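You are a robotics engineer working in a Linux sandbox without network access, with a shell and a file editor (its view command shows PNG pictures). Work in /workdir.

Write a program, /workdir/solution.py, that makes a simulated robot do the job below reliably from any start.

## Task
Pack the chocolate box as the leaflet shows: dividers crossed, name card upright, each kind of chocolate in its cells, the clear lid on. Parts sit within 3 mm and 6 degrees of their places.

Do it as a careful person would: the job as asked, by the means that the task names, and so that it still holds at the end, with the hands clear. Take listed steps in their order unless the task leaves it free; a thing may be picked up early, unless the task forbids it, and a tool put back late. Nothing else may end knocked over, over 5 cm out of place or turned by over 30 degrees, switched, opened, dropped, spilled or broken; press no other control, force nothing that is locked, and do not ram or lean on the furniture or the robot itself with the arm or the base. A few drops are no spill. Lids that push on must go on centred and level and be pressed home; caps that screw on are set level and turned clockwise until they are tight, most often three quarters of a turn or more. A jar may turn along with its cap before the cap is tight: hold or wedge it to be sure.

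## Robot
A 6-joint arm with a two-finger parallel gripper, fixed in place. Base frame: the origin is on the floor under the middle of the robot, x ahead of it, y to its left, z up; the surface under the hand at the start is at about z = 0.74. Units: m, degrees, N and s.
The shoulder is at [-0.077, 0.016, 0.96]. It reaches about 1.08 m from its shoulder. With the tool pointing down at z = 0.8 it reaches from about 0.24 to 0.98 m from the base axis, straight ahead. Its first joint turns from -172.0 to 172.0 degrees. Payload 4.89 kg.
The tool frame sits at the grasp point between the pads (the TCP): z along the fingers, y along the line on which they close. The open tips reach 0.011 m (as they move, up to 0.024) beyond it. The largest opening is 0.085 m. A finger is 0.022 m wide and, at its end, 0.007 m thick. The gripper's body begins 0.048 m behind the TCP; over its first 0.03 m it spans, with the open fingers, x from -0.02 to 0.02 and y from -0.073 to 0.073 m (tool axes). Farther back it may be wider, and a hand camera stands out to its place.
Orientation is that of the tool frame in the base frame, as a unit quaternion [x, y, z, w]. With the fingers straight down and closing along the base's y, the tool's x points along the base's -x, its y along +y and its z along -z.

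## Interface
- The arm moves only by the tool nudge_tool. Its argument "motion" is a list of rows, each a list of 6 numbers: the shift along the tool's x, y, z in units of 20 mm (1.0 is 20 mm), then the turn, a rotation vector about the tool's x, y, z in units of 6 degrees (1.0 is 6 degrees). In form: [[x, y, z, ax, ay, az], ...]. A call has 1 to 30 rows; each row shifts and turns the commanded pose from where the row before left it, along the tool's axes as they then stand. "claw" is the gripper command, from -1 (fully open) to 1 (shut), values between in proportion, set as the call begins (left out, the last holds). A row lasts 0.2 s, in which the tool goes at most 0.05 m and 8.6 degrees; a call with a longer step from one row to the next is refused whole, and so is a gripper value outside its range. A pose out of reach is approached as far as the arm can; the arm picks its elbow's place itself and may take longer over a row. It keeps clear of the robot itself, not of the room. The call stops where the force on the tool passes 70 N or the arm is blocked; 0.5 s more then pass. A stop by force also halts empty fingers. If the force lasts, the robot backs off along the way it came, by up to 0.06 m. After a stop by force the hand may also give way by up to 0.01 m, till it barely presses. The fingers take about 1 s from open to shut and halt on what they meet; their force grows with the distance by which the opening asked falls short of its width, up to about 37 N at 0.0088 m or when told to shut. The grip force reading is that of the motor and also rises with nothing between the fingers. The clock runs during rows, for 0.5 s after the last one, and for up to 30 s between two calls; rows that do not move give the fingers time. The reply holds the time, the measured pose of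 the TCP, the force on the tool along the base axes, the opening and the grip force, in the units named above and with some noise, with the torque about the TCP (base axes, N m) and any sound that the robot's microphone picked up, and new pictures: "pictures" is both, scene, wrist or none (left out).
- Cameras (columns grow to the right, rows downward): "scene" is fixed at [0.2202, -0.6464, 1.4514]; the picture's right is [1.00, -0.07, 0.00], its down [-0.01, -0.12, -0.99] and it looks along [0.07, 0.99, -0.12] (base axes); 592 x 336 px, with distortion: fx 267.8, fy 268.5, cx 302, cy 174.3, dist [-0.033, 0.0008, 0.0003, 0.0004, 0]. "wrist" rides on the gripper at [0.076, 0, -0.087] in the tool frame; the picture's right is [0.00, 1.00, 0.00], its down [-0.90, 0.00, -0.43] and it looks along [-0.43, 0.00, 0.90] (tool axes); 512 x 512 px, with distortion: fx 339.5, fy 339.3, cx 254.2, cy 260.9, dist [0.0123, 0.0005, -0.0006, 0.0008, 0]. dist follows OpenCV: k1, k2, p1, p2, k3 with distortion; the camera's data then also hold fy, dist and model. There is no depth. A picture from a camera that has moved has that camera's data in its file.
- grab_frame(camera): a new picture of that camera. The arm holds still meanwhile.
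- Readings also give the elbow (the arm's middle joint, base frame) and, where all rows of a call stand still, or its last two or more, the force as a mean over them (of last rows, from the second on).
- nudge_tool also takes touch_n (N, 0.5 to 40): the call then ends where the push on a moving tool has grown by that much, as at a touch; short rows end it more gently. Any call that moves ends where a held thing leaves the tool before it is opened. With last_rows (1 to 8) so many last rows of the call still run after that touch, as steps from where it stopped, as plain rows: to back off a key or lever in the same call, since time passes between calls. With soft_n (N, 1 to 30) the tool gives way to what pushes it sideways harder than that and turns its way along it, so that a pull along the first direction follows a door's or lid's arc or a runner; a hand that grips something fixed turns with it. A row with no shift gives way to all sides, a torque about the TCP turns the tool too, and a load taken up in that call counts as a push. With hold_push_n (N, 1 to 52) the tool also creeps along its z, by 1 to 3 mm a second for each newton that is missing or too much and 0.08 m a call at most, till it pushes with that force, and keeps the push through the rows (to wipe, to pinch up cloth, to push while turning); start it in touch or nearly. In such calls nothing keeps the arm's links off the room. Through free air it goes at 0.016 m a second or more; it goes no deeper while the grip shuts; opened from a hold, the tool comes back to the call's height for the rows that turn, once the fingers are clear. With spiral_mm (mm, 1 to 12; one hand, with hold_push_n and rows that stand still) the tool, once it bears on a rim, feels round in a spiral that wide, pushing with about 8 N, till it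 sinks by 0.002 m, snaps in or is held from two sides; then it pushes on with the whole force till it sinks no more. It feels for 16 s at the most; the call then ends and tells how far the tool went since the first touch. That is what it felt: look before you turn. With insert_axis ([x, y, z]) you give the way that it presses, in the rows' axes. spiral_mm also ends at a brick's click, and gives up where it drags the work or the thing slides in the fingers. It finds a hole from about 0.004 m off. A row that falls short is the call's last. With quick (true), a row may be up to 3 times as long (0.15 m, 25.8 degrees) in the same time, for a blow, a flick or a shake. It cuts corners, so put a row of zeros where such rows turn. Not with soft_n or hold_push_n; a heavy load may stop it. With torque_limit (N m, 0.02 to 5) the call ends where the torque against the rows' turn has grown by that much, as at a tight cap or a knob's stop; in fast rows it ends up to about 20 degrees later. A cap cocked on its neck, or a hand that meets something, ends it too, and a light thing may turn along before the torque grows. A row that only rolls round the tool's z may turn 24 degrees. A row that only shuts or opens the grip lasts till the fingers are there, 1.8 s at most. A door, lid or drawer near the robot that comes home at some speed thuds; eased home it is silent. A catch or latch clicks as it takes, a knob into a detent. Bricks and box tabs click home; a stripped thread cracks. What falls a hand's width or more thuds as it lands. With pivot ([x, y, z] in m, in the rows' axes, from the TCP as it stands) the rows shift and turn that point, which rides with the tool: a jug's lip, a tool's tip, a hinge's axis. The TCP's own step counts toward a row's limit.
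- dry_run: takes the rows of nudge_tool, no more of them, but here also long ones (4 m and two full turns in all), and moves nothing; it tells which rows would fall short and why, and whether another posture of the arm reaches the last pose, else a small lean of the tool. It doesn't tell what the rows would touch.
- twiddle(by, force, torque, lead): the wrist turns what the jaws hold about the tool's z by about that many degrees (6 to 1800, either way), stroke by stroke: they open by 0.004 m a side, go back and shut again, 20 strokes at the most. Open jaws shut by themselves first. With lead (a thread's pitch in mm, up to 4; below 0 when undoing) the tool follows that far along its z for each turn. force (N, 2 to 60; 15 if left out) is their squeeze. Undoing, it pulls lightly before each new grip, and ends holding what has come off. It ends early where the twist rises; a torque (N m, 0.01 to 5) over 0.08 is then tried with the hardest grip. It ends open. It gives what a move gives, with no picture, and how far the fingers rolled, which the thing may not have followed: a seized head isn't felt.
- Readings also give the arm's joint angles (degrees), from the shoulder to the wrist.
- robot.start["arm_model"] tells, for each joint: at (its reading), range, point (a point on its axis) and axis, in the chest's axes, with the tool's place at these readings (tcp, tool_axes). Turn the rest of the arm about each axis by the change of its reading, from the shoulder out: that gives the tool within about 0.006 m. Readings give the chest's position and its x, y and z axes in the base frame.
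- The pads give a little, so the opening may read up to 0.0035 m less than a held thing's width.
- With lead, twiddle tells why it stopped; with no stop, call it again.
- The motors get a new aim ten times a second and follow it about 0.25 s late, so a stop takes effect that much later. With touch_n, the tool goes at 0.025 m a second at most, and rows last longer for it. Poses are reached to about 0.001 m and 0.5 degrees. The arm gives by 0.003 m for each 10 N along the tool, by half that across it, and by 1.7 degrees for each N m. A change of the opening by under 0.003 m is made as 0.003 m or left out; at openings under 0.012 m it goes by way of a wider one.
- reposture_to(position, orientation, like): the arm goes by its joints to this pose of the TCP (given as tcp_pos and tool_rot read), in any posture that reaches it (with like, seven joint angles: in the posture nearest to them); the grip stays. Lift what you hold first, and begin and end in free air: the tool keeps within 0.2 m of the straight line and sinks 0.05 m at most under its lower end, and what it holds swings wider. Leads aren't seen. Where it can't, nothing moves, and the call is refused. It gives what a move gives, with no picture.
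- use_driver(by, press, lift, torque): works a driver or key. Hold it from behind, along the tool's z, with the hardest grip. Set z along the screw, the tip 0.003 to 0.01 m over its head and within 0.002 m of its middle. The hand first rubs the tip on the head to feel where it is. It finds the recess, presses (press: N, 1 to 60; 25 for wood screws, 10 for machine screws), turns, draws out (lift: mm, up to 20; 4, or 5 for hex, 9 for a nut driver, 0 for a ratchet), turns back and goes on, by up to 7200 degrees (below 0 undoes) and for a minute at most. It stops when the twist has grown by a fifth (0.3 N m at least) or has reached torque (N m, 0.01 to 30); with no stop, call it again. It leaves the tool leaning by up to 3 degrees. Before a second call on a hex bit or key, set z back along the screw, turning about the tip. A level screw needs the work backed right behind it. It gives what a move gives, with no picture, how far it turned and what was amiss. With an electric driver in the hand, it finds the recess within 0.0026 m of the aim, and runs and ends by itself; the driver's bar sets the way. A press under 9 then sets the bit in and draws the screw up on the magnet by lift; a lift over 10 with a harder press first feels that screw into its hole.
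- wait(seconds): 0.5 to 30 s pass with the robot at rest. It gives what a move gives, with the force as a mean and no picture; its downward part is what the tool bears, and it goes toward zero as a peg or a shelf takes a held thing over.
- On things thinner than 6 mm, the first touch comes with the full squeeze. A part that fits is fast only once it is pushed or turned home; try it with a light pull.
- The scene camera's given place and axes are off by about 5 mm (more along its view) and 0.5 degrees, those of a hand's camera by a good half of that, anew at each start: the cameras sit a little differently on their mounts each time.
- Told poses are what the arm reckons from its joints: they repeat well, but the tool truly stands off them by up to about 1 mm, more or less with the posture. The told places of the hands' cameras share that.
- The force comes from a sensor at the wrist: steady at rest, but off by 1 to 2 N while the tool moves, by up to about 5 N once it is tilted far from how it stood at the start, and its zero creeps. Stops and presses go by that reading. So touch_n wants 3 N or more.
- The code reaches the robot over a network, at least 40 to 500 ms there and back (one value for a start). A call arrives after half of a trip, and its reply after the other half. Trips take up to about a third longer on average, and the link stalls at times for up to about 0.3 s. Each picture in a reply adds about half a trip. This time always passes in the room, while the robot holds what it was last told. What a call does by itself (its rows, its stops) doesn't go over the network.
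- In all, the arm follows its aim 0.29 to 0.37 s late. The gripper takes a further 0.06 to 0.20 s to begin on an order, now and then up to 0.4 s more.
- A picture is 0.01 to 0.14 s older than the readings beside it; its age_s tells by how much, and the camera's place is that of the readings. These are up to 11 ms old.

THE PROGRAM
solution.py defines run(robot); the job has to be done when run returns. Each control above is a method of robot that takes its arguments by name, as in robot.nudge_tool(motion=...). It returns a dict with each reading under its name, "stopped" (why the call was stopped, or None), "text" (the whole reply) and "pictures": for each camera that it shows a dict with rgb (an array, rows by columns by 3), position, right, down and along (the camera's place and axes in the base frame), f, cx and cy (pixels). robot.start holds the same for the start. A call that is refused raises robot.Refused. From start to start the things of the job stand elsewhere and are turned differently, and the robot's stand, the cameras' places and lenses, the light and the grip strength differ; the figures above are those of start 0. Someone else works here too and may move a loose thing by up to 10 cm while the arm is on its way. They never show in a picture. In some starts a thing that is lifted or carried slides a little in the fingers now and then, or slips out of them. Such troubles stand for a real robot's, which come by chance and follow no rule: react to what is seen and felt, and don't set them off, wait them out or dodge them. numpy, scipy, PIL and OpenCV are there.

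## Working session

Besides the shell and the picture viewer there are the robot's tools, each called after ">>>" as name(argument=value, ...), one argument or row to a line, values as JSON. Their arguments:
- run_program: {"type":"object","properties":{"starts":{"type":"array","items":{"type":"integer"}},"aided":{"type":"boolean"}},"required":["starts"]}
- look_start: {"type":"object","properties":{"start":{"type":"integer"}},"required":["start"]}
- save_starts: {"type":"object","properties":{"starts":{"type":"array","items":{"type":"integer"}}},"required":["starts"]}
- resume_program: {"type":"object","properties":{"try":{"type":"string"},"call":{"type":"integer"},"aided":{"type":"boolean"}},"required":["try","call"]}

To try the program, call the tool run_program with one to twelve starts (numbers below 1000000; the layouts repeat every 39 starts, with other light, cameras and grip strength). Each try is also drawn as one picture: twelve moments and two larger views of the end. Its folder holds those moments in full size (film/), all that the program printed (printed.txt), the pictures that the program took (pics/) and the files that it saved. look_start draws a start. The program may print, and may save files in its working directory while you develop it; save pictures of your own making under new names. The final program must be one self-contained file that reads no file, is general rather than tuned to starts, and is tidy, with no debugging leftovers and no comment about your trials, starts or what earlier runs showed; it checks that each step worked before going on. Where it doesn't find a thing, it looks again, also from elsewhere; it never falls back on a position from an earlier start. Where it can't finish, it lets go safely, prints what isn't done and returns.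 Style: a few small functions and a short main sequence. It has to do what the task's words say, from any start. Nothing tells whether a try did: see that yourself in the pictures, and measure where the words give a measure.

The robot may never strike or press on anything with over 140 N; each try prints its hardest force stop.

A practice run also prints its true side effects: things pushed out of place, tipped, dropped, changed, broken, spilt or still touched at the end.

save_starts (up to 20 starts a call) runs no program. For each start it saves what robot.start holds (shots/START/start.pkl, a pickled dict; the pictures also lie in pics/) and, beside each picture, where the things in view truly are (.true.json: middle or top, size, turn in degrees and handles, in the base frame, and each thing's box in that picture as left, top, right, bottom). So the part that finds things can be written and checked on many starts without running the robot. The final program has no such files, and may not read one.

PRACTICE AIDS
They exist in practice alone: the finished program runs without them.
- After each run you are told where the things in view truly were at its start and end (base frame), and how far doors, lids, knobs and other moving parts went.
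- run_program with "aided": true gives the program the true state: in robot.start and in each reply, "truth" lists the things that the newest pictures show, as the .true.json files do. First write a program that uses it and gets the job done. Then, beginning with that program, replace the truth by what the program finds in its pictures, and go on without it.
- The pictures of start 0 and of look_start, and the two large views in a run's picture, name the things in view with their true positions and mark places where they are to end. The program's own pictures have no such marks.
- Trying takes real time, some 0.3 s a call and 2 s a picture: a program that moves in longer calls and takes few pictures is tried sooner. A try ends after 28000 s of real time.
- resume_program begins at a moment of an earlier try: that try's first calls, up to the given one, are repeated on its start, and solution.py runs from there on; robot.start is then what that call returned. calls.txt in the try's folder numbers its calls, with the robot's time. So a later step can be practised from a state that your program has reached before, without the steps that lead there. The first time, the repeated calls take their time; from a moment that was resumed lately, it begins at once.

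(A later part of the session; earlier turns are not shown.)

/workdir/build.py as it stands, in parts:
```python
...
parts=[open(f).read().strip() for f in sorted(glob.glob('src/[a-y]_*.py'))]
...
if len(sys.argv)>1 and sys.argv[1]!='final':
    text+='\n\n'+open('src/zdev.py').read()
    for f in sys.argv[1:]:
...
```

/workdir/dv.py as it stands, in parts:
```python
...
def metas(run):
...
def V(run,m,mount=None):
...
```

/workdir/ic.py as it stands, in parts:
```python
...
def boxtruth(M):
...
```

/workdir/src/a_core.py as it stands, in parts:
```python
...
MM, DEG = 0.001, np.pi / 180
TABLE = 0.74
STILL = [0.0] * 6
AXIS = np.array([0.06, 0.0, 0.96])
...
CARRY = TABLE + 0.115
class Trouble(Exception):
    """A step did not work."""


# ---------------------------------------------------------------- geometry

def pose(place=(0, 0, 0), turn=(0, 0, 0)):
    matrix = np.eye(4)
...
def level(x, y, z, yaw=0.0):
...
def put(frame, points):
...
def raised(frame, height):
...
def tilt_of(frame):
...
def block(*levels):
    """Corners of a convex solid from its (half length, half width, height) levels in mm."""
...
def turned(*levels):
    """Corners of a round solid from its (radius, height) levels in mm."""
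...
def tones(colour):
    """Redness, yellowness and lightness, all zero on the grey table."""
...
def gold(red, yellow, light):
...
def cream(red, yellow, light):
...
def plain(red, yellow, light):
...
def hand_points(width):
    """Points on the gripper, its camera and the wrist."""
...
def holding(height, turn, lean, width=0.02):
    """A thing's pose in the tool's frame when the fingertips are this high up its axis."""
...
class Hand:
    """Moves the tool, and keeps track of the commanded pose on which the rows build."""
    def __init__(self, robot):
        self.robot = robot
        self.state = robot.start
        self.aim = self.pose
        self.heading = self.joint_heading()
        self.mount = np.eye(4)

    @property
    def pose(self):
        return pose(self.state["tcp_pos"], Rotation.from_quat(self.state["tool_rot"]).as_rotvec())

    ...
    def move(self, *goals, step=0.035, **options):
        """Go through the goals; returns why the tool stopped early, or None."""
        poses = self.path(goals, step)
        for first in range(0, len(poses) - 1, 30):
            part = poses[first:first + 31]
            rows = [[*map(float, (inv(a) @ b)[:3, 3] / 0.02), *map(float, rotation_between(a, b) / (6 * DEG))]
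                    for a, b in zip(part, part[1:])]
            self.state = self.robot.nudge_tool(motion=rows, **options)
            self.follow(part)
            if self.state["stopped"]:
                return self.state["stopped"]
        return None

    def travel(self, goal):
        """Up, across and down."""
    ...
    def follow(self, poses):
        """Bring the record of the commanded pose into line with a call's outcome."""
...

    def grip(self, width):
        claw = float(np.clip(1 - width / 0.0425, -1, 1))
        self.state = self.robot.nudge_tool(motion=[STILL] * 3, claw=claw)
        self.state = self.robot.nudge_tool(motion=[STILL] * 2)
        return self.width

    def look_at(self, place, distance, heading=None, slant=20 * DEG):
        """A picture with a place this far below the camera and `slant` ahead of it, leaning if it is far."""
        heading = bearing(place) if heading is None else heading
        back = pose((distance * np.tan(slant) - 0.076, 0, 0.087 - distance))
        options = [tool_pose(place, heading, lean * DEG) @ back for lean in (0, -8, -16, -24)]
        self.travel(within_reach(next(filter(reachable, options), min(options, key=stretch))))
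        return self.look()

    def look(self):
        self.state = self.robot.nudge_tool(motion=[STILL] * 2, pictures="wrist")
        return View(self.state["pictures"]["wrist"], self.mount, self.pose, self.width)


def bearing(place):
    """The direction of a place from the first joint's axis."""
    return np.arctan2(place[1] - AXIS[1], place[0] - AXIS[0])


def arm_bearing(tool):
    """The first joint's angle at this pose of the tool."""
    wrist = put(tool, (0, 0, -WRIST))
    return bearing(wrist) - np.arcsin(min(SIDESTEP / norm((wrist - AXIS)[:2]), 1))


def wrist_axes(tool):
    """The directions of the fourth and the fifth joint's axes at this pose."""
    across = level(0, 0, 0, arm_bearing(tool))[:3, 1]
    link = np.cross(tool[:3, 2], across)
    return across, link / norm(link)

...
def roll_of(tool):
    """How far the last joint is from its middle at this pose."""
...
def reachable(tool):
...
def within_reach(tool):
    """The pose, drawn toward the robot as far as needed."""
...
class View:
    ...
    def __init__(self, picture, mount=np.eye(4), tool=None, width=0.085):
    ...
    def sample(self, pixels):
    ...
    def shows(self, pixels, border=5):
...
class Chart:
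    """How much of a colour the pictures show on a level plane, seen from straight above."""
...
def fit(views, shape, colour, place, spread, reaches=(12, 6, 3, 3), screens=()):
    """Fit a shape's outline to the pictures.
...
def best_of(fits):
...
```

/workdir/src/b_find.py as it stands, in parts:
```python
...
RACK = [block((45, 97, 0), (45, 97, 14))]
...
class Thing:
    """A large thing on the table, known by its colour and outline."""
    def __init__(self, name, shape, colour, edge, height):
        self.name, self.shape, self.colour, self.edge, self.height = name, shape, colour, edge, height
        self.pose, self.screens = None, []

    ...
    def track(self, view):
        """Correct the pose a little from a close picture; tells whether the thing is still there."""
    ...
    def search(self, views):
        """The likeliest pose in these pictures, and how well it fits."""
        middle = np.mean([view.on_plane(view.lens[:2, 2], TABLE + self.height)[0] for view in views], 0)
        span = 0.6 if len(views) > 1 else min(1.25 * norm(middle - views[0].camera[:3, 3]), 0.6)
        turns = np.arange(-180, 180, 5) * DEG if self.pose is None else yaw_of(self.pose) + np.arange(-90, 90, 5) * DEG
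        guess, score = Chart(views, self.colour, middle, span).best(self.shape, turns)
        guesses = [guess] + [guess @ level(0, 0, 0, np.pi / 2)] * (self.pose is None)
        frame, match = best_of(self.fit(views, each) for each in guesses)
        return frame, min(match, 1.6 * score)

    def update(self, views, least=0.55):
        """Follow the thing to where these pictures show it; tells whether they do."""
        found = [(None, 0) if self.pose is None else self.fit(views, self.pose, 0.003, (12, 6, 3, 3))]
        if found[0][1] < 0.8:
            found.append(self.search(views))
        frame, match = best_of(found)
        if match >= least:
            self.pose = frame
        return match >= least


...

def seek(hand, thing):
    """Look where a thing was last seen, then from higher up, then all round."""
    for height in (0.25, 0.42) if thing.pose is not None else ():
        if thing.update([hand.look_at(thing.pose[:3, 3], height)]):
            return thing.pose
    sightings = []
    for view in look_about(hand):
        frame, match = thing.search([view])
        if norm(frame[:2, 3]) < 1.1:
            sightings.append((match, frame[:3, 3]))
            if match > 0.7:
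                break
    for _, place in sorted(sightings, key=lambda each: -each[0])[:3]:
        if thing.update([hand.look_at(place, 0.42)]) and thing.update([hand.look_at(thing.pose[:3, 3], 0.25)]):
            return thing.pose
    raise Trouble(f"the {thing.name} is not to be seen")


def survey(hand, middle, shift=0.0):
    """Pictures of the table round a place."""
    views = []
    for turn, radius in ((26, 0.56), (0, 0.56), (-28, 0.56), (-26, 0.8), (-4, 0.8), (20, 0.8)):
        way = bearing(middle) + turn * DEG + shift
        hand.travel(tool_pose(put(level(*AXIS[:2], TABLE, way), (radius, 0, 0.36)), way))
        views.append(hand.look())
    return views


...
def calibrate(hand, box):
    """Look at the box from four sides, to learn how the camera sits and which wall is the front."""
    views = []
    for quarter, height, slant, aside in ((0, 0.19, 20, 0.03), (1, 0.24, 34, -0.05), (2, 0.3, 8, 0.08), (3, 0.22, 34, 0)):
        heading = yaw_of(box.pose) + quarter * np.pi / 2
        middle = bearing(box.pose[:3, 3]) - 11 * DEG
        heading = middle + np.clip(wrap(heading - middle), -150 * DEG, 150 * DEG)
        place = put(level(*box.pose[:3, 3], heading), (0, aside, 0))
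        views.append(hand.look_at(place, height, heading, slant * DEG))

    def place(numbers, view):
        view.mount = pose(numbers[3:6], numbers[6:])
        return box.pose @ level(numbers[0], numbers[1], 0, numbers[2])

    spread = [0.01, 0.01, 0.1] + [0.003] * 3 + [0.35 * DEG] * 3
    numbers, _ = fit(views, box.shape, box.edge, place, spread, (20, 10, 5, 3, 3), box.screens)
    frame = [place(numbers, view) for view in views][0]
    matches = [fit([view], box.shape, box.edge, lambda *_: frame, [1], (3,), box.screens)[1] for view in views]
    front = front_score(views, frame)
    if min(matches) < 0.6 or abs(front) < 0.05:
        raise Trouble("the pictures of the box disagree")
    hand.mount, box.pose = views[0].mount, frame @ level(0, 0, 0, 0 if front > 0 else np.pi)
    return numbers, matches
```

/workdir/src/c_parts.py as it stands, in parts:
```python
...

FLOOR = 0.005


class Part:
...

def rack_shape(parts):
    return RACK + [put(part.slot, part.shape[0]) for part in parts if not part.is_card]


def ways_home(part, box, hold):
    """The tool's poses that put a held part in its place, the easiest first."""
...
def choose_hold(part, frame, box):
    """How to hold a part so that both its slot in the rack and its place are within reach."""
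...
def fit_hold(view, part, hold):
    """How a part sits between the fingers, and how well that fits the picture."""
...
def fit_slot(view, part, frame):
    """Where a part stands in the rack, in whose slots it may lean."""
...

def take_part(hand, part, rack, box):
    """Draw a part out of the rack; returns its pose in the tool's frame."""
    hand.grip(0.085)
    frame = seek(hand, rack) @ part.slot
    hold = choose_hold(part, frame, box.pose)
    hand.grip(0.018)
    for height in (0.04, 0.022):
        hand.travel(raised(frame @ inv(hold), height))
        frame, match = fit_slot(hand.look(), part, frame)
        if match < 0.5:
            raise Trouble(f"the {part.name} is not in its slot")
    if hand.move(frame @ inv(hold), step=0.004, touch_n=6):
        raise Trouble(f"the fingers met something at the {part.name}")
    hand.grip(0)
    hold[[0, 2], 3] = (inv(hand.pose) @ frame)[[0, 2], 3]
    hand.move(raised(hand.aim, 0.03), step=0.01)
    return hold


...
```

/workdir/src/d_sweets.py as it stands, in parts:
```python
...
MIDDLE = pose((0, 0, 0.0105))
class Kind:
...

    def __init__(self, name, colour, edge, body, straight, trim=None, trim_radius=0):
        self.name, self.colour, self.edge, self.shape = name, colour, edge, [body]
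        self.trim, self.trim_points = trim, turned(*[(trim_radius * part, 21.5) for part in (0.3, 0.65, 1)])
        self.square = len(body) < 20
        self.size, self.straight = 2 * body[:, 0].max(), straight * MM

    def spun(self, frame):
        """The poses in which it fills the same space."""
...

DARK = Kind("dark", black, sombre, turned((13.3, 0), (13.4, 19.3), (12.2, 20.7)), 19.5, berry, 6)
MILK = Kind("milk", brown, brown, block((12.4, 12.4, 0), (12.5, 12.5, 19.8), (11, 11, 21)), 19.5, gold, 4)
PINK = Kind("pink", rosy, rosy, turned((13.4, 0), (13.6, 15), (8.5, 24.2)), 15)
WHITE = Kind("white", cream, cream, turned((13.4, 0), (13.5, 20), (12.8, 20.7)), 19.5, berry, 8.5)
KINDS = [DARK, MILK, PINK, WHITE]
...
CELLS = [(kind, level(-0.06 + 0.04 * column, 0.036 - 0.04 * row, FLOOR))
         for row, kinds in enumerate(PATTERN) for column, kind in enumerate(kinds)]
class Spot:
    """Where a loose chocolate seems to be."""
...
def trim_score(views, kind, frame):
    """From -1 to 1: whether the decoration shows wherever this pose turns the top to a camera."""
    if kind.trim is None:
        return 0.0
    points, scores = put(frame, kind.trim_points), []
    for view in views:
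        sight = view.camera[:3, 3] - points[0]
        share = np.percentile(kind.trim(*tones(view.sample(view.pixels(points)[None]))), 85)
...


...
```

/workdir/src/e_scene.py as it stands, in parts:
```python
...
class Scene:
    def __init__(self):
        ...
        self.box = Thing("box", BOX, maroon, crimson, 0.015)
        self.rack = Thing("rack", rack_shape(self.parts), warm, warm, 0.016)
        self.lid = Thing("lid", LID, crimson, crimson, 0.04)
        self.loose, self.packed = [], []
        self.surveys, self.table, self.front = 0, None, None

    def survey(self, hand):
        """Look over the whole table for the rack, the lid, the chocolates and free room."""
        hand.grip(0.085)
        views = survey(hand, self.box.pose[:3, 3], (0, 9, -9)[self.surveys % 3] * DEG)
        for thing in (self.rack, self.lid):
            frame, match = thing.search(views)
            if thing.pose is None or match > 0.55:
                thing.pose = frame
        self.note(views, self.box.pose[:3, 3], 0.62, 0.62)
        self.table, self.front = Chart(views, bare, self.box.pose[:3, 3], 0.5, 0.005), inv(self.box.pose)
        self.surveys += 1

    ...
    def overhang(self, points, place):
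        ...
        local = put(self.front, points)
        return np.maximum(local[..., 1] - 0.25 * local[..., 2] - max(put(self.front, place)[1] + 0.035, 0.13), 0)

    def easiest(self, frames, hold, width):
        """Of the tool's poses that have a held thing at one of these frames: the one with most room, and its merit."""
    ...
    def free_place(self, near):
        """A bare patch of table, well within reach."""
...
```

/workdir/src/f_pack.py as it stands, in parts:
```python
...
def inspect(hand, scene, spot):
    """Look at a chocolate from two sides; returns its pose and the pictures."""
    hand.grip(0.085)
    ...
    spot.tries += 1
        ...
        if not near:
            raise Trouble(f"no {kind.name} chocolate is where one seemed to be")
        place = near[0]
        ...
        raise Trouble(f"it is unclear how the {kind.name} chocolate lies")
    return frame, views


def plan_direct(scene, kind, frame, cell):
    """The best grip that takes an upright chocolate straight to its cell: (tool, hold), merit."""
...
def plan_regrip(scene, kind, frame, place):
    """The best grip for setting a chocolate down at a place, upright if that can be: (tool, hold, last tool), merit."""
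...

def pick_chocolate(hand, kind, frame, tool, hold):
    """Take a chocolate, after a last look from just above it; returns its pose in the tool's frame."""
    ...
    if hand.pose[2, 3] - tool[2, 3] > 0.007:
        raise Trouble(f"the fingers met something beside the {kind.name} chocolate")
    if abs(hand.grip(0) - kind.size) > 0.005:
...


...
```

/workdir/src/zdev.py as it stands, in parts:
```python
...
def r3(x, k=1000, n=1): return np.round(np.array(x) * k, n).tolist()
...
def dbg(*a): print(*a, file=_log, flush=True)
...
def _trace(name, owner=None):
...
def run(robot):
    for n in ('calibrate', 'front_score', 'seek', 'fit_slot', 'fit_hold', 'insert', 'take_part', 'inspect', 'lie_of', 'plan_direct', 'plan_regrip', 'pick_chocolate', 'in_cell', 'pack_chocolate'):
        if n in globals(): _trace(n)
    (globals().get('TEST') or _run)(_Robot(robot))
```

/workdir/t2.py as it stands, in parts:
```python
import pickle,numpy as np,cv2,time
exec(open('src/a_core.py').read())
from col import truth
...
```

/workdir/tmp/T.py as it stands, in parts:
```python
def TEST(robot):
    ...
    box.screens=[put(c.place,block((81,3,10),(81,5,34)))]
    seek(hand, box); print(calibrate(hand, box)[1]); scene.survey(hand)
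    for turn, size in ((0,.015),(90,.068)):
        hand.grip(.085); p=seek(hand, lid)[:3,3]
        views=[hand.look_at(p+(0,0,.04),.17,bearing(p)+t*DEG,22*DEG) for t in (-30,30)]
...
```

View /workdir/tmp/m.png

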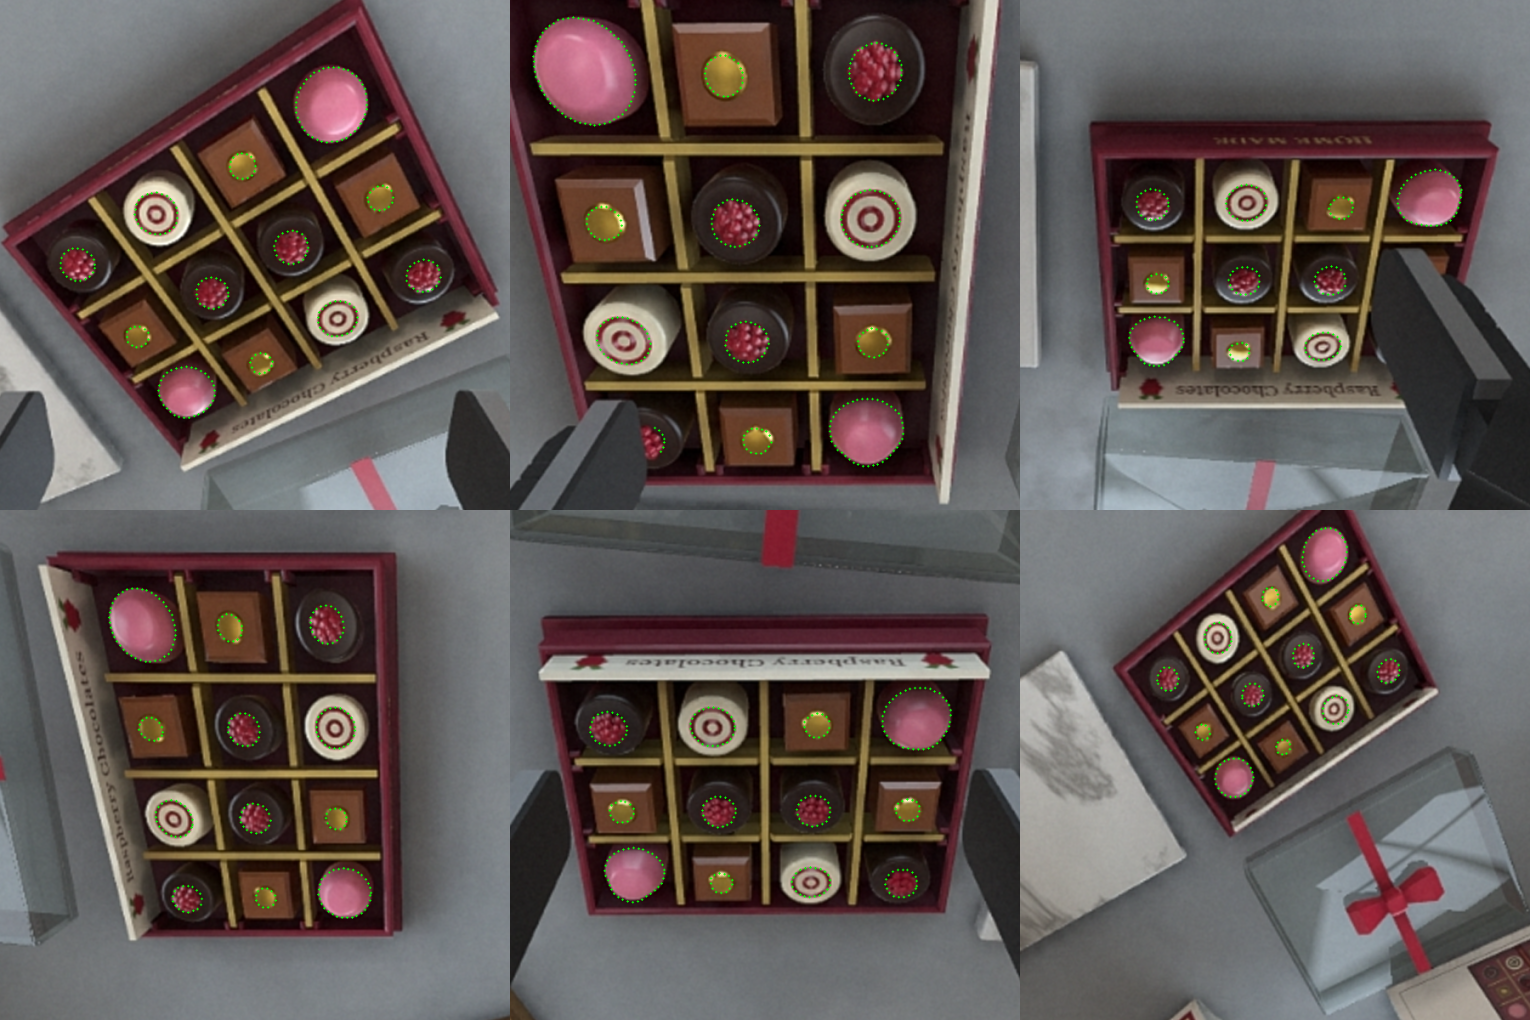

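```bash
cd /workdir && cp -r src tmp/src_bak1 && python - <<'E'
def sub(p,a,b,n=1):
    s=open(p).read(); assert s.count(a)>=1,(p,a); open(p,'w').write(s.replace(a,b) if n==0 else s.replace(a,b,n))
p='src/a_core.py'
sub(p,'''    """A step did not work."""
''','''    """A step did not work."""


class Slip(Trouble):
    """What the fingers held has left them."""
''')
sub(p,'''        self.mount = np.eye(4)

    @property
    def pose''','''        self.mount = np.eye(4)
        self.held, self.origin = 0.0, None

    @property
    def pose''')
sub(p,'''            self.follow(part)
            if self.state["stopped"]:''','''            self.follow(part)
            self.check_hold()
            if self.state["stopped"]:''')
sub(p,'''    def grip(self, width):
        claw = float(np.clip(1 - width / 0.0425, -1, 1))
        self.state = self.robot.nudge_tool(motion=[STILL] * 3, claw=claw)
        self.state = self.robot.nudge_tool(motion=[STILL] * 2)
        return self.width
''','''    def grip(self, width):
        self.held = 0.0
        if width < 0.085 or self.width < 0.083:
            self.robot.nudge_tool(motion=[STILL] * 3, claw=float(np.clip(1 - width / 0.0425, -1, 1)))
            self.state = self.robot.nudge_tool(motion=[STILL] * 2)

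    def take(self, name, least, most):
        """Shut the fingers on a thing whose width lies between these."""
        self.grip(0)
        if not least < self.width < most:
            self.grip(self.width + 0.008)
            raise Trouble(f"the {name} is not between the fingers")
        self.held, self.origin = self.width, self.aim

    def check_hold(self):
        if self.held and (self.width < self.held / 2 or "left the tool" in (self.state["stopped"] or "")):
            self.held = 0.0
            raise Slip("it slipped out of the fingers")

    def let_go(self, opening=0.009):
        self.grip(self.width + opening)
        self.rise(0.035)

    def rise(self, height):
        self.move(within_reach(raised(self.aim, height)), step=0.009)

    def lower(self, goal, force=4, step=0.003):
        """Go down to a pose or to a touch; returns how high above the pose the tool is."""
        self.move(goal, step=step, touch_n=force)
        return self.pose[2, 3] - goal[2, 3]

    def press(self, force):
        self.state = self.robot.nudge_tool(motion=[STILL] * 8, hold_push_n=force)
        self.aim = self.pose
''')
sub(p,'''        self.state = self.robot.nudge_tool(motion=[STILL] * 2, pictures="wrist")
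''','''        self.state = self.robot.nudge_tool(motion=[STILL] * 2, pictures="wrist")
        self.check_hold()
''')
p='src/b_find.py'
sub(p,'''    """Look where a thing was last seen, then from higher up, then all round."""
    for height in (0.25, 0.42) if thing.pose is not None else ():
        if thing.update([hand.look_at(thing.pose[:3, 3], height)]):
            return thing.pose
''','''    """Look where a thing was last seen, then from higher up, then all round; returns a picture of it."""
    for height in (0.25, 0.42) if thing.pose is not None else ():
        view = hand.look_at(thing.pose[:3, 3], height)
        if thing.update([view]):
            return view if height < 0.3 and thing.moved < 0.02 else close_view(hand, thing)
''')
sub(p,'''        if thing.update([hand.look_at(place, 0.42)]) and thing.update([hand.look_at(thing.pose[:3, 3], 0.25)]):
            return thing.pose
''','''        if thing.update([hand.look_at(place, 0.42)]):
            return close_view(hand, thing)
''')
sub(p,'''def seek(hand, thing):''','''def close_view(hand, thing):
    view = hand.look_at(thing.pose[:3, 3], 0.25)
    if not thing.update([view]):
        raise Trouble(f"the {thing.name} is not where it seemed to be")
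    return view


def seek(hand, thing):''')
sub(p,'''        self.pose, self.screens = None, []''','''        self.pose, self.moved, self.screens = None, 0.0, []''')
sub(p,'''        if match >= least:
            self.pose = frame''','''        if match >= least:
            self.moved = np.inf if self.pose is None else norm((frame - self.pose)[:3, 3])
            self.pose = frame''')
sub(p,'''    views = []
    for quarter, height''','''    seek(hand, box)
    views = []
    for quarter, height''')
sub(p,'''0 if front > 0 else np.pi)
    return numbers, matches''','''0 if front > 0 else np.pi)''')

p='src/c_parts.py'
s=open(p).read(); s=s[:s.index('def take_part')]
s+='''def take_part(hand, part, scene):
    """Draw a part out of the rack; returns its pose in the tool's frame."""
    hand.grip(0.085)
    seek(hand, scene.rack)
    frame = scene.rack.pose @ part.slot
    hold = choose_hold(part, frame, scene.box.pose)
    hand.grip(0.018)
    for height in (0.04, 0.022):
        hand.travel(raised(frame @ inv(hold), height))
        frame, match = fit_slot(hand.look(), part, frame)
        if match < 0.5:
            raise Trouble(f"the {part.name} is not in its slot")
    if hand.lower(frame @ inv(hold), 6, 0.004) > 0.003:
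        raise Trouble(f"the fingers met something at the {part.name}")
    hand.take(part.name, 0.001, 0.006)
    hold[[0, 2], 3] = (inv(hand.pose) @ frame)[[0, 2], 3]
    hand.rise(0.03)
    return hold


def hover(hand, box, goal):
    """Go to a pose given in the box's frame, following the box if it has moved; returns a picture from there."""
    for _ in range(3):
        hand.travel(within_reach(box.pose @ goal))
        view = hand.look()
        if box.track(view):
            return view
        seek(hand, box)
    raise Trouble("the box is hard to see")


def insert(hand, part, box, hold):
    """Lower a held part into its slots, trying a little to the sides if it meets something."""
    hover(hand, box, raised(inv(box.pose) @ ways_home(part, box.pose, hold)[0], 0.05))
    for along, across in ((0, 0), (0, 0), (0, 0.8), (0, -0.8), (1, 0), (-1, 0), (0, 1.6), (0, -1.6)):
        view = hover(hand, box, raised(inv(box.pose) @ ways_home(part, box.pose, hold)[0], 0.026))
        hold, match = fit_hold(view, part, hold)
        if match < 0.4:
            raise Trouble(f"the {part.name} has turned in the fingers")
        home = ways_home(part, box.pose, hold @ level(along * MM, across * MM, 0))[0]
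        hand.move(raised(home, 0.02), step=0.004)
        if hand.lower(raised(home, -0.003), 6, 0.0015) < 0.005:
            return hand.let_go()
        hand.move(raised(home, 0.026), step=0.006)
    raise Trouble(f"the {part.name} does not go into its slots")


def in_place(view, part, box):
    """Whether a picture shows the part's upper edge where it belongs."""
    edge = np.linspace(-0.45, 0.45, 60)[:, None] * (part.length, 0, 0) + (0, 0, part.height)
    pixels = view.pixels(put(box.pose @ part.place, edge))
    shown = tones(view.sample(pixels[None])[0][view.shows(pixels)])
    return np.mean((plain(*shown) + cream(*shown) if part.is_card else gold(*shown)) > 0.4) > 0.7


def fit_part(hand, scene, part):
    insert(hand, part, scene.box, take_part(hand, part, scene))
    scene.note_fitted(part)
    hand.grip(0.085)
    if not in_place(seek(hand, scene.box), part, scene.box):
        raise Trouble(f"the {part.name} is not in its place")
'''
s=s.replace('''def rack_shape(parts):
    return RACK + [put(part.slot, part.shape[0]) for part in parts if not part.is_card]


''','')
s=s.replace("FLOOR = 0.005\n","FLOOR = 0.005\nCARD_SCREEN = block((81, 3, 10), (81, 5, 34))\n")
open(p,'w').write(s)

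p='src/d_sweets.py'
sub(p,'''    def __init__(self, name, colour, edge, body, straight, trim=None, trim_radius=0):
        self.name, self.colour, self.edge, self.shape = name, colour, edge, [body]
        self.trim, self.trim_points = trim, turned(*[(trim_radius * part, 21.5) for part in (0.3, 0.65, 1)])
''','''    def __init__(self, name, colour, edge, body, straight, trim, top):
        self.name, self.colour, self.edge, self.shape = f"{name} chocolate", colour, edge, [body]
        self.trim, self.top = trim, [top]
''')
sub(p,'19.5, berry, 6)','19.5,\n            berry, turned((7, 21), (6.5, 24), (3, 27)))')
sub(p,'19.5, gold, 4)','19.5,\n            gold, turned((5, 22), (4.3, 24.5)))')
sub(p,'(8.5, 24.2)), 15)','(8.5, 24.2)), 15,\n            rosy, turned((13.6, 14), (13.6, 15), (8.5, 24.2)))')
sub(p,'19.5, berry, 8.5)','19.5,\n             berry, turned((8.7, 20.9), (8.7, 21)))')
sub(p,'''    if kind.trim is None:
        return 0.0
    points, scores = put(frame, kind.trim_points), []''','''    if kind is PINK:
        return 0.0
    radius = kind.top[0][:, 0].max() / MM
    points, scores = put(frame, turned(*[(radius * part, 21.5) for part in (0.27, 0.6, 0.92)])), []''')

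p='src/e_scene.py'
sub(p,'''        self.rack = Thing("rack", rack_shape(self.parts), warm, warm, 0.016)
''','''        self.rack = Thing("rack", RACK, warm, warm, 0.016)
''')
sub(p,'''        self.loose, self.packed = [], []
        self.surveys, self.table, self.front = 0, None, None
''','''        self.loose, self.packed = [], []
        self.surveys, self.table, self.front = 0, None, None
        self.note_fitted(None)

    def note_fitted(self, part):
        """Bring the looks of the rack and the box up to date when the parts up to this one have moved over."""
        left = self.parts[self.parts.index(part) + 1:] if part else self.parts
        card = self.parts[-1]
        self.rack.shape = RACK + [put(each.slot, each.shape[0]) for each in left if not each.is_card]
        self.rack.screens = [put(card.slot, CARD_SCREEN)] * bool(left)
        self.box.screens = [put(card.place, CARD_SCREEN)] * (not left)
''')
sub(p,'''        self.table, self.front = Chart(views, bare, self.box.pose[:3, 3], 0.5, 0.005), inv(self.box.pose)
''','''        self.table = Chart(views, bare, self.box.pose[:3, 3], 0.5, 0.005)
        lid = self.lid.pose[:3, 3]
        back = sum((lid - other)[:2] / norm((lid - other)[:2]) for other in (AXIS, self.box.pose[:3, 3]))
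        self.front = inv(max((self.lid.pose @ level(0, 0, 0, turn * np.pi / 2) for turn in range(4)),
                             key=lambda frame: frame[:2, 1] @ back))
''')
sub(p,'+ 0.035, 0.13), 0)','+ 0.035, -0.03), 0)')

p='src/f_pack.py'
sub(p,' chocolate is where',' is where'); sub(p,'} chocolate ','} ',0); sub(p,'} chocolate"','}"',0)
s=open(p).read(); s=s[:s.index('def pick_chocolate')]
s+='''def pick_chocolate(hand, scene, kind, frame, tool, hold):
    """Take a chocolate, after a last look from just above it; returns its pose in the tool's frame."""
    hand.grip(kind.size + 0.007)
    hand.travel(within_reach(raised(tool, 0.035)))
    shift, match = fit([hand.look()], kind.shape, kind.edge, lambda n, _: pose((*n, 0)) @ frame, (0.003, 0.003), (8, 4, 3))
    if match < 0.35 or norm(shift) > 0.005:
        raise Trouble(f"the {kind.name} has moved")
    tool = pose((*shift, 0)) @ tool
    hand.move(raised(tool, 0.022), step=0.006)
    if hand.lower(tool) > 0.006:
        raise Trouble(f"the fingers met something beside the {kind.name}")
    if hand.state["stopped"]:
        hand.rise(0.001)
    hand.take(kind.name, kind.size - 0.005, kind.size + 0.005)
    hold = pose((inv(hand.pose) @ tool)[:3, 3] * (1, 0, 1)) @ hold
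    scene.loose = [each for each in scene.loose if norm((each.place - put(frame, MIDDLE[:3, 3]))[:2]) > 0.018]
    hand.rise(0.03)
    return hold


def move_aside(hand, scene, kind, frame):
    """Set a chocolate down on a free patch of table, upright if one grip can do that; returns its spot."""
    place = scene.free_place(frame[:3, 3])
    (tool, hold, end), _ = plan_regrip(scene, kind, frame, place)
    end = end @ hold @ inv(pick_chocolate(hand, scene, kind, frame, tool, hold))
    hand.travel(raised(end, 0.025))
    hand.lower(raised(end, -0.002))
    hand.let_go()
    scene.loose.append(Spot(kind, np.r_[place[:2], TABLE + 0.017], 1))
    return scene.loose[-1]


def fetch(hand, scene, kind, cell):
    """Take a chocolate of a kind, upright; returns its pose in the tool's frame."""
    if not any(spot.kind is kind and spot.tries < 4 for spot in scene.loose):
        scene.survey(hand)
    spots = [spot for spot in scene.loose if spot.kind is kind]
    if not spots:
        raise Trouble(f"no {kind.name} is to be seen")
    spot = max(spots, key=lambda each: each.score - 0.15 * each.tries)
    for _ in range(4):
        frame = inspect(hand, scene, spot)
        grip, merit = plan_direct(scene, kind, frame, cell) if tilt_of(frame) < DEG else (None, -np.inf)
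        if merit > -4:
            return pick_chocolate(hand, scene, kind, frame, *grip)
        spot = move_aside(hand, scene, kind, frame)
    raise Trouble(f"the {kind.name} will not stand upright")


def set_in_cell(hand, scene, kind, cell, hold):
    """Lower a held chocolate until the fingertips are just above the dividers, and open them a little."""
    box = scene.box
    end = scene.easiest(kind.spun(raised(box.pose @ cell, 0.005)), hold, kind.size + 0.004)[0]
    if end is None:
        raise Trouble("the box is out of reach")
    way = inv(box.pose) @ raised(end, TABLE + 0.0237 - put(end, hand_points(kind.size))[:, 2].min())
    hover(hand, box, raised(way, 0.035))
    hand.move(raised(box.pose @ way, 0.025), step=0.01)
    if hand.lower(box.pose @ way) > 0.005:
        raise Trouble(f"the {kind.name} does not go into its cell")
    hand.let_go(0.005)


def in_cell(view, box, kind, cell):
    """Whether a picture shows a chocolate of this kind in the middle of a cell."""
    shift, match = fit([view], kind.top, kind.trim, lambda n, _: box.pose @ cell @ level(*n, 0), (0.006, 0.006), (8, 4, 3))
    dbg('CELL', kind.name, r3(shift), match)
    return match > 0.45 and norm(shift) < 0.0026


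def pack_chocolate(hand, scene, kind, cell):
    set_in_cell(hand, scene, kind, cell, fetch(hand, scene, kind, cell))
    scene.packed.append((kind, cell))
    hand.grip(0.085)
    if not in_cell(seek(hand, scene.box), scene.box, kind, cell):
        print("NOT IN CELL", kind.name, cell[:2, 3])
'''
s=s.replace("returns its pose and the pictures.","returns its pose.").replace("    return frame, views\n","    return frame\n")
open(p,'w').write(s)

open('src/g_lid.py','w').write('''# ---------------------------------------------------------------- the lid

LID_HOMES = [level(0, 0, 0.005, turn) for turn in (0, np.pi)]


def plan_lid(scene):
    """The best grip on the lid's bow, by its knot or by its ends: (hold, width)."""
    options = []
    for turn, width in ((0, 0.016), (np.pi, 0.016), (np.pi / 2, 0.068), (-np.pi / 2, 0.068)):
        for lean in np.arange(-32, 33, 8) * DEG:
            hold = holding(0.039 + 0.011 * abs(np.sin(lean)), turn, lean, width)
            tool = raised(scene.lid.pose @ inv(hold), 0.03)
            end = min((raised(scene.box.pose @ home @ inv(hold), 0.03) for home in LID_HOMES), key=roll_of)
            overhang = scene.overhang(put(tool, hand_points(width)), scene.lid.pose[:3, 3]).max()
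            if reachable(tool) and reachable(end):
                options.append(((hold, width), -12 * abs(lean) - 40 * overhang - 20 * width - 0.5 * max(map(roll_of, (tool, end)))))
    if not options:
        raise Trouble("the lid is out of reach")
    return best_of(options)[0]


def take_lid(hand, scene):
    """Lift the lid by its bow; returns its pose in the tool's frame."""
    lid = scene.lid
    hand.grip(0.085)
    seek(hand, lid)
    hold, width = plan_lid(scene)
    hand.grip(width + 0.012)
    for height in (0.06, 0.025):
        hand.travel(within_reach(raised(lid.pose @ inv(hold), height)))
        lid.pose, match = lid.fit([hand.look()], lid.pose, 0.002, (10, 5, 3))
        if match < 0.6:
            raise Trouble("the lid has moved")
    if hand.lower(lid.pose @ inv(hold), 5) > 0.003:
        raise Trouble("the fingers met something at the lid")
    hand.take("lid's bow", width - 0.005, width + 0.005)
    hold = inv(hand.pose) @ lid.pose
    hand.rise(0.05)
    view = hand.look()
    return inv(view.tool) @ lid.fit([view], view.tool @ hold, 0.002, (10, 5, 3))[0]


def close_box(hand, scene):
    box = scene.box
    hold = take_lid(hand, scene)
    way = min((home @ inv(hold) for home in LID_HOMES), key=lambda each: roll_of(box.pose @ each))
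    hover(hand, box, raised(way, 0.045))
    hand.move(raised(box.pose @ way, 0.036), step=0.005)
    if hand.lower(raised(box.pose @ way, -0.003), 6, 0.002) > 0.0055:
        raise Trouble("the lid does not go down")
    hand.press(20)
    hand.let_go(0.012)
''')
open('src/y_main.py','w').write('''# ---------------------------------------------------------------- the job

def free_hand(hand):
    """Put back what the fingers still hold, and rise clear."""
    try:
        if hand.held:
            hand.rise(0.03)
            hand.travel(within_reach(raised(hand.origin, 0.03)))
            hand.lower(hand.origin)
            hand.let_go()
    except Trouble:
        pass
    hand.move(within_reach(raised(hand.aim, max(CARRY - hand.aim[2, 3], 0))), step=0.01)


def persist(hand, step, *things):
    """Do a step, beginning it afresh when it goes wrong."""
    for _ in range(6):
        try:
            return step(hand, *things)
        except (Trouble, hand.robot.Refused) as trouble:
            print(f"Trying again: {trouble}")
            free_hand(hand)
    raise Trouble("six tries failed")


def run(robot):
    hand, scene = Hand(robot), Scene()
    steps = [("finding the box", calibrate, scene.box), ("finding the parts", scene.survey)]
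    steps += [(part.name, fit_part, scene, part) for part in scene.parts]
    steps += [(kind.name, pack_chocolate, scene, kind, cell) for kind, cell in CELLS]
    steps += [("lid", close_box, scene)]
    try:
        while steps:
            persist(hand, *steps[0][1:])
            steps.pop(0)
        print("The box is packed.")
    except Trouble:
        print("Not done:", ", ".join(step[0] for step in steps))
    free_hand(hand)
    hand.grip(0.085)
    seek(hand, scene.box)
''')
p='src/zdev.py'
sub(p,"for n in ('calibrate', 'front_score', 'seek', 'fit_slot', 'fit_hold', 'insert', 'take_part', 'inspect', 'lie_of', 'plan_direct', 'plan_regrip', 'pick_chocolate', 'in_cell', 'pack_chocolate'):\n        if n in globals(): _trace(n)",
"for n in 'calibrate front_score seek fit_slot fit_hold insert take_part in_place inspect lie_of plan_direct plan_regrip pick_chocolate set_in_cell pack_chocolate plan_lid take_lid close_box free_hand fit_part move_aside'.split():\n        if n in globals(): _trace(n)\n    _trace('lower', Hand); _trace('track', Thing); _trace('fit', Thing)")
E
python build.py dev && python - <<'E'
from dv import *
import re
# front frame and in_place on recorded data
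for run in ('013_start137','013_start97','015_start97'):
    M=metas(run); print(run,[m['n'] for m in M if m['by']=='look_at'][:12])
run='015_start97'; M=metas(run); from ic import boxtruth
B=boxtruth(M); sc=Scene(); sc.note_fitted(sc.parts[-1]); sc.box.pose=B
for n in (14,16,18,20,23):
    v=V(run,n,M[20]['mount']); sc.box.update([v]); print([in_place(v,p,sc.box) for p in sc.parts])
E
```

```text
1259 lines
013_start137 [6, 8, 10, 13, 15, 17, 35, 59, 83, 107, 131, 155]
013_start97 [4, 6, 8, 10, 12, 15, 33, 57, 81, 105, 129, 153]
015_start97 [12, 14, 16, 18, 20, 23, 41, 43, 45, 77, 79, 81]
[np.True_, np.True_, np.True_, np.True_, np.True_, np.True_]
[np.True_, np.True_, np.True_, np.True_, np.True_, np.True_]
[np.True_, np.True_, np.True_, np.True_, np.True_, np.True_]
[np.True_, np.True_, np.True_, np.True_, np.True_, np.True_]
[np.True_, np.True_, np.True_, np.True_, np.True_, np.True_]
```

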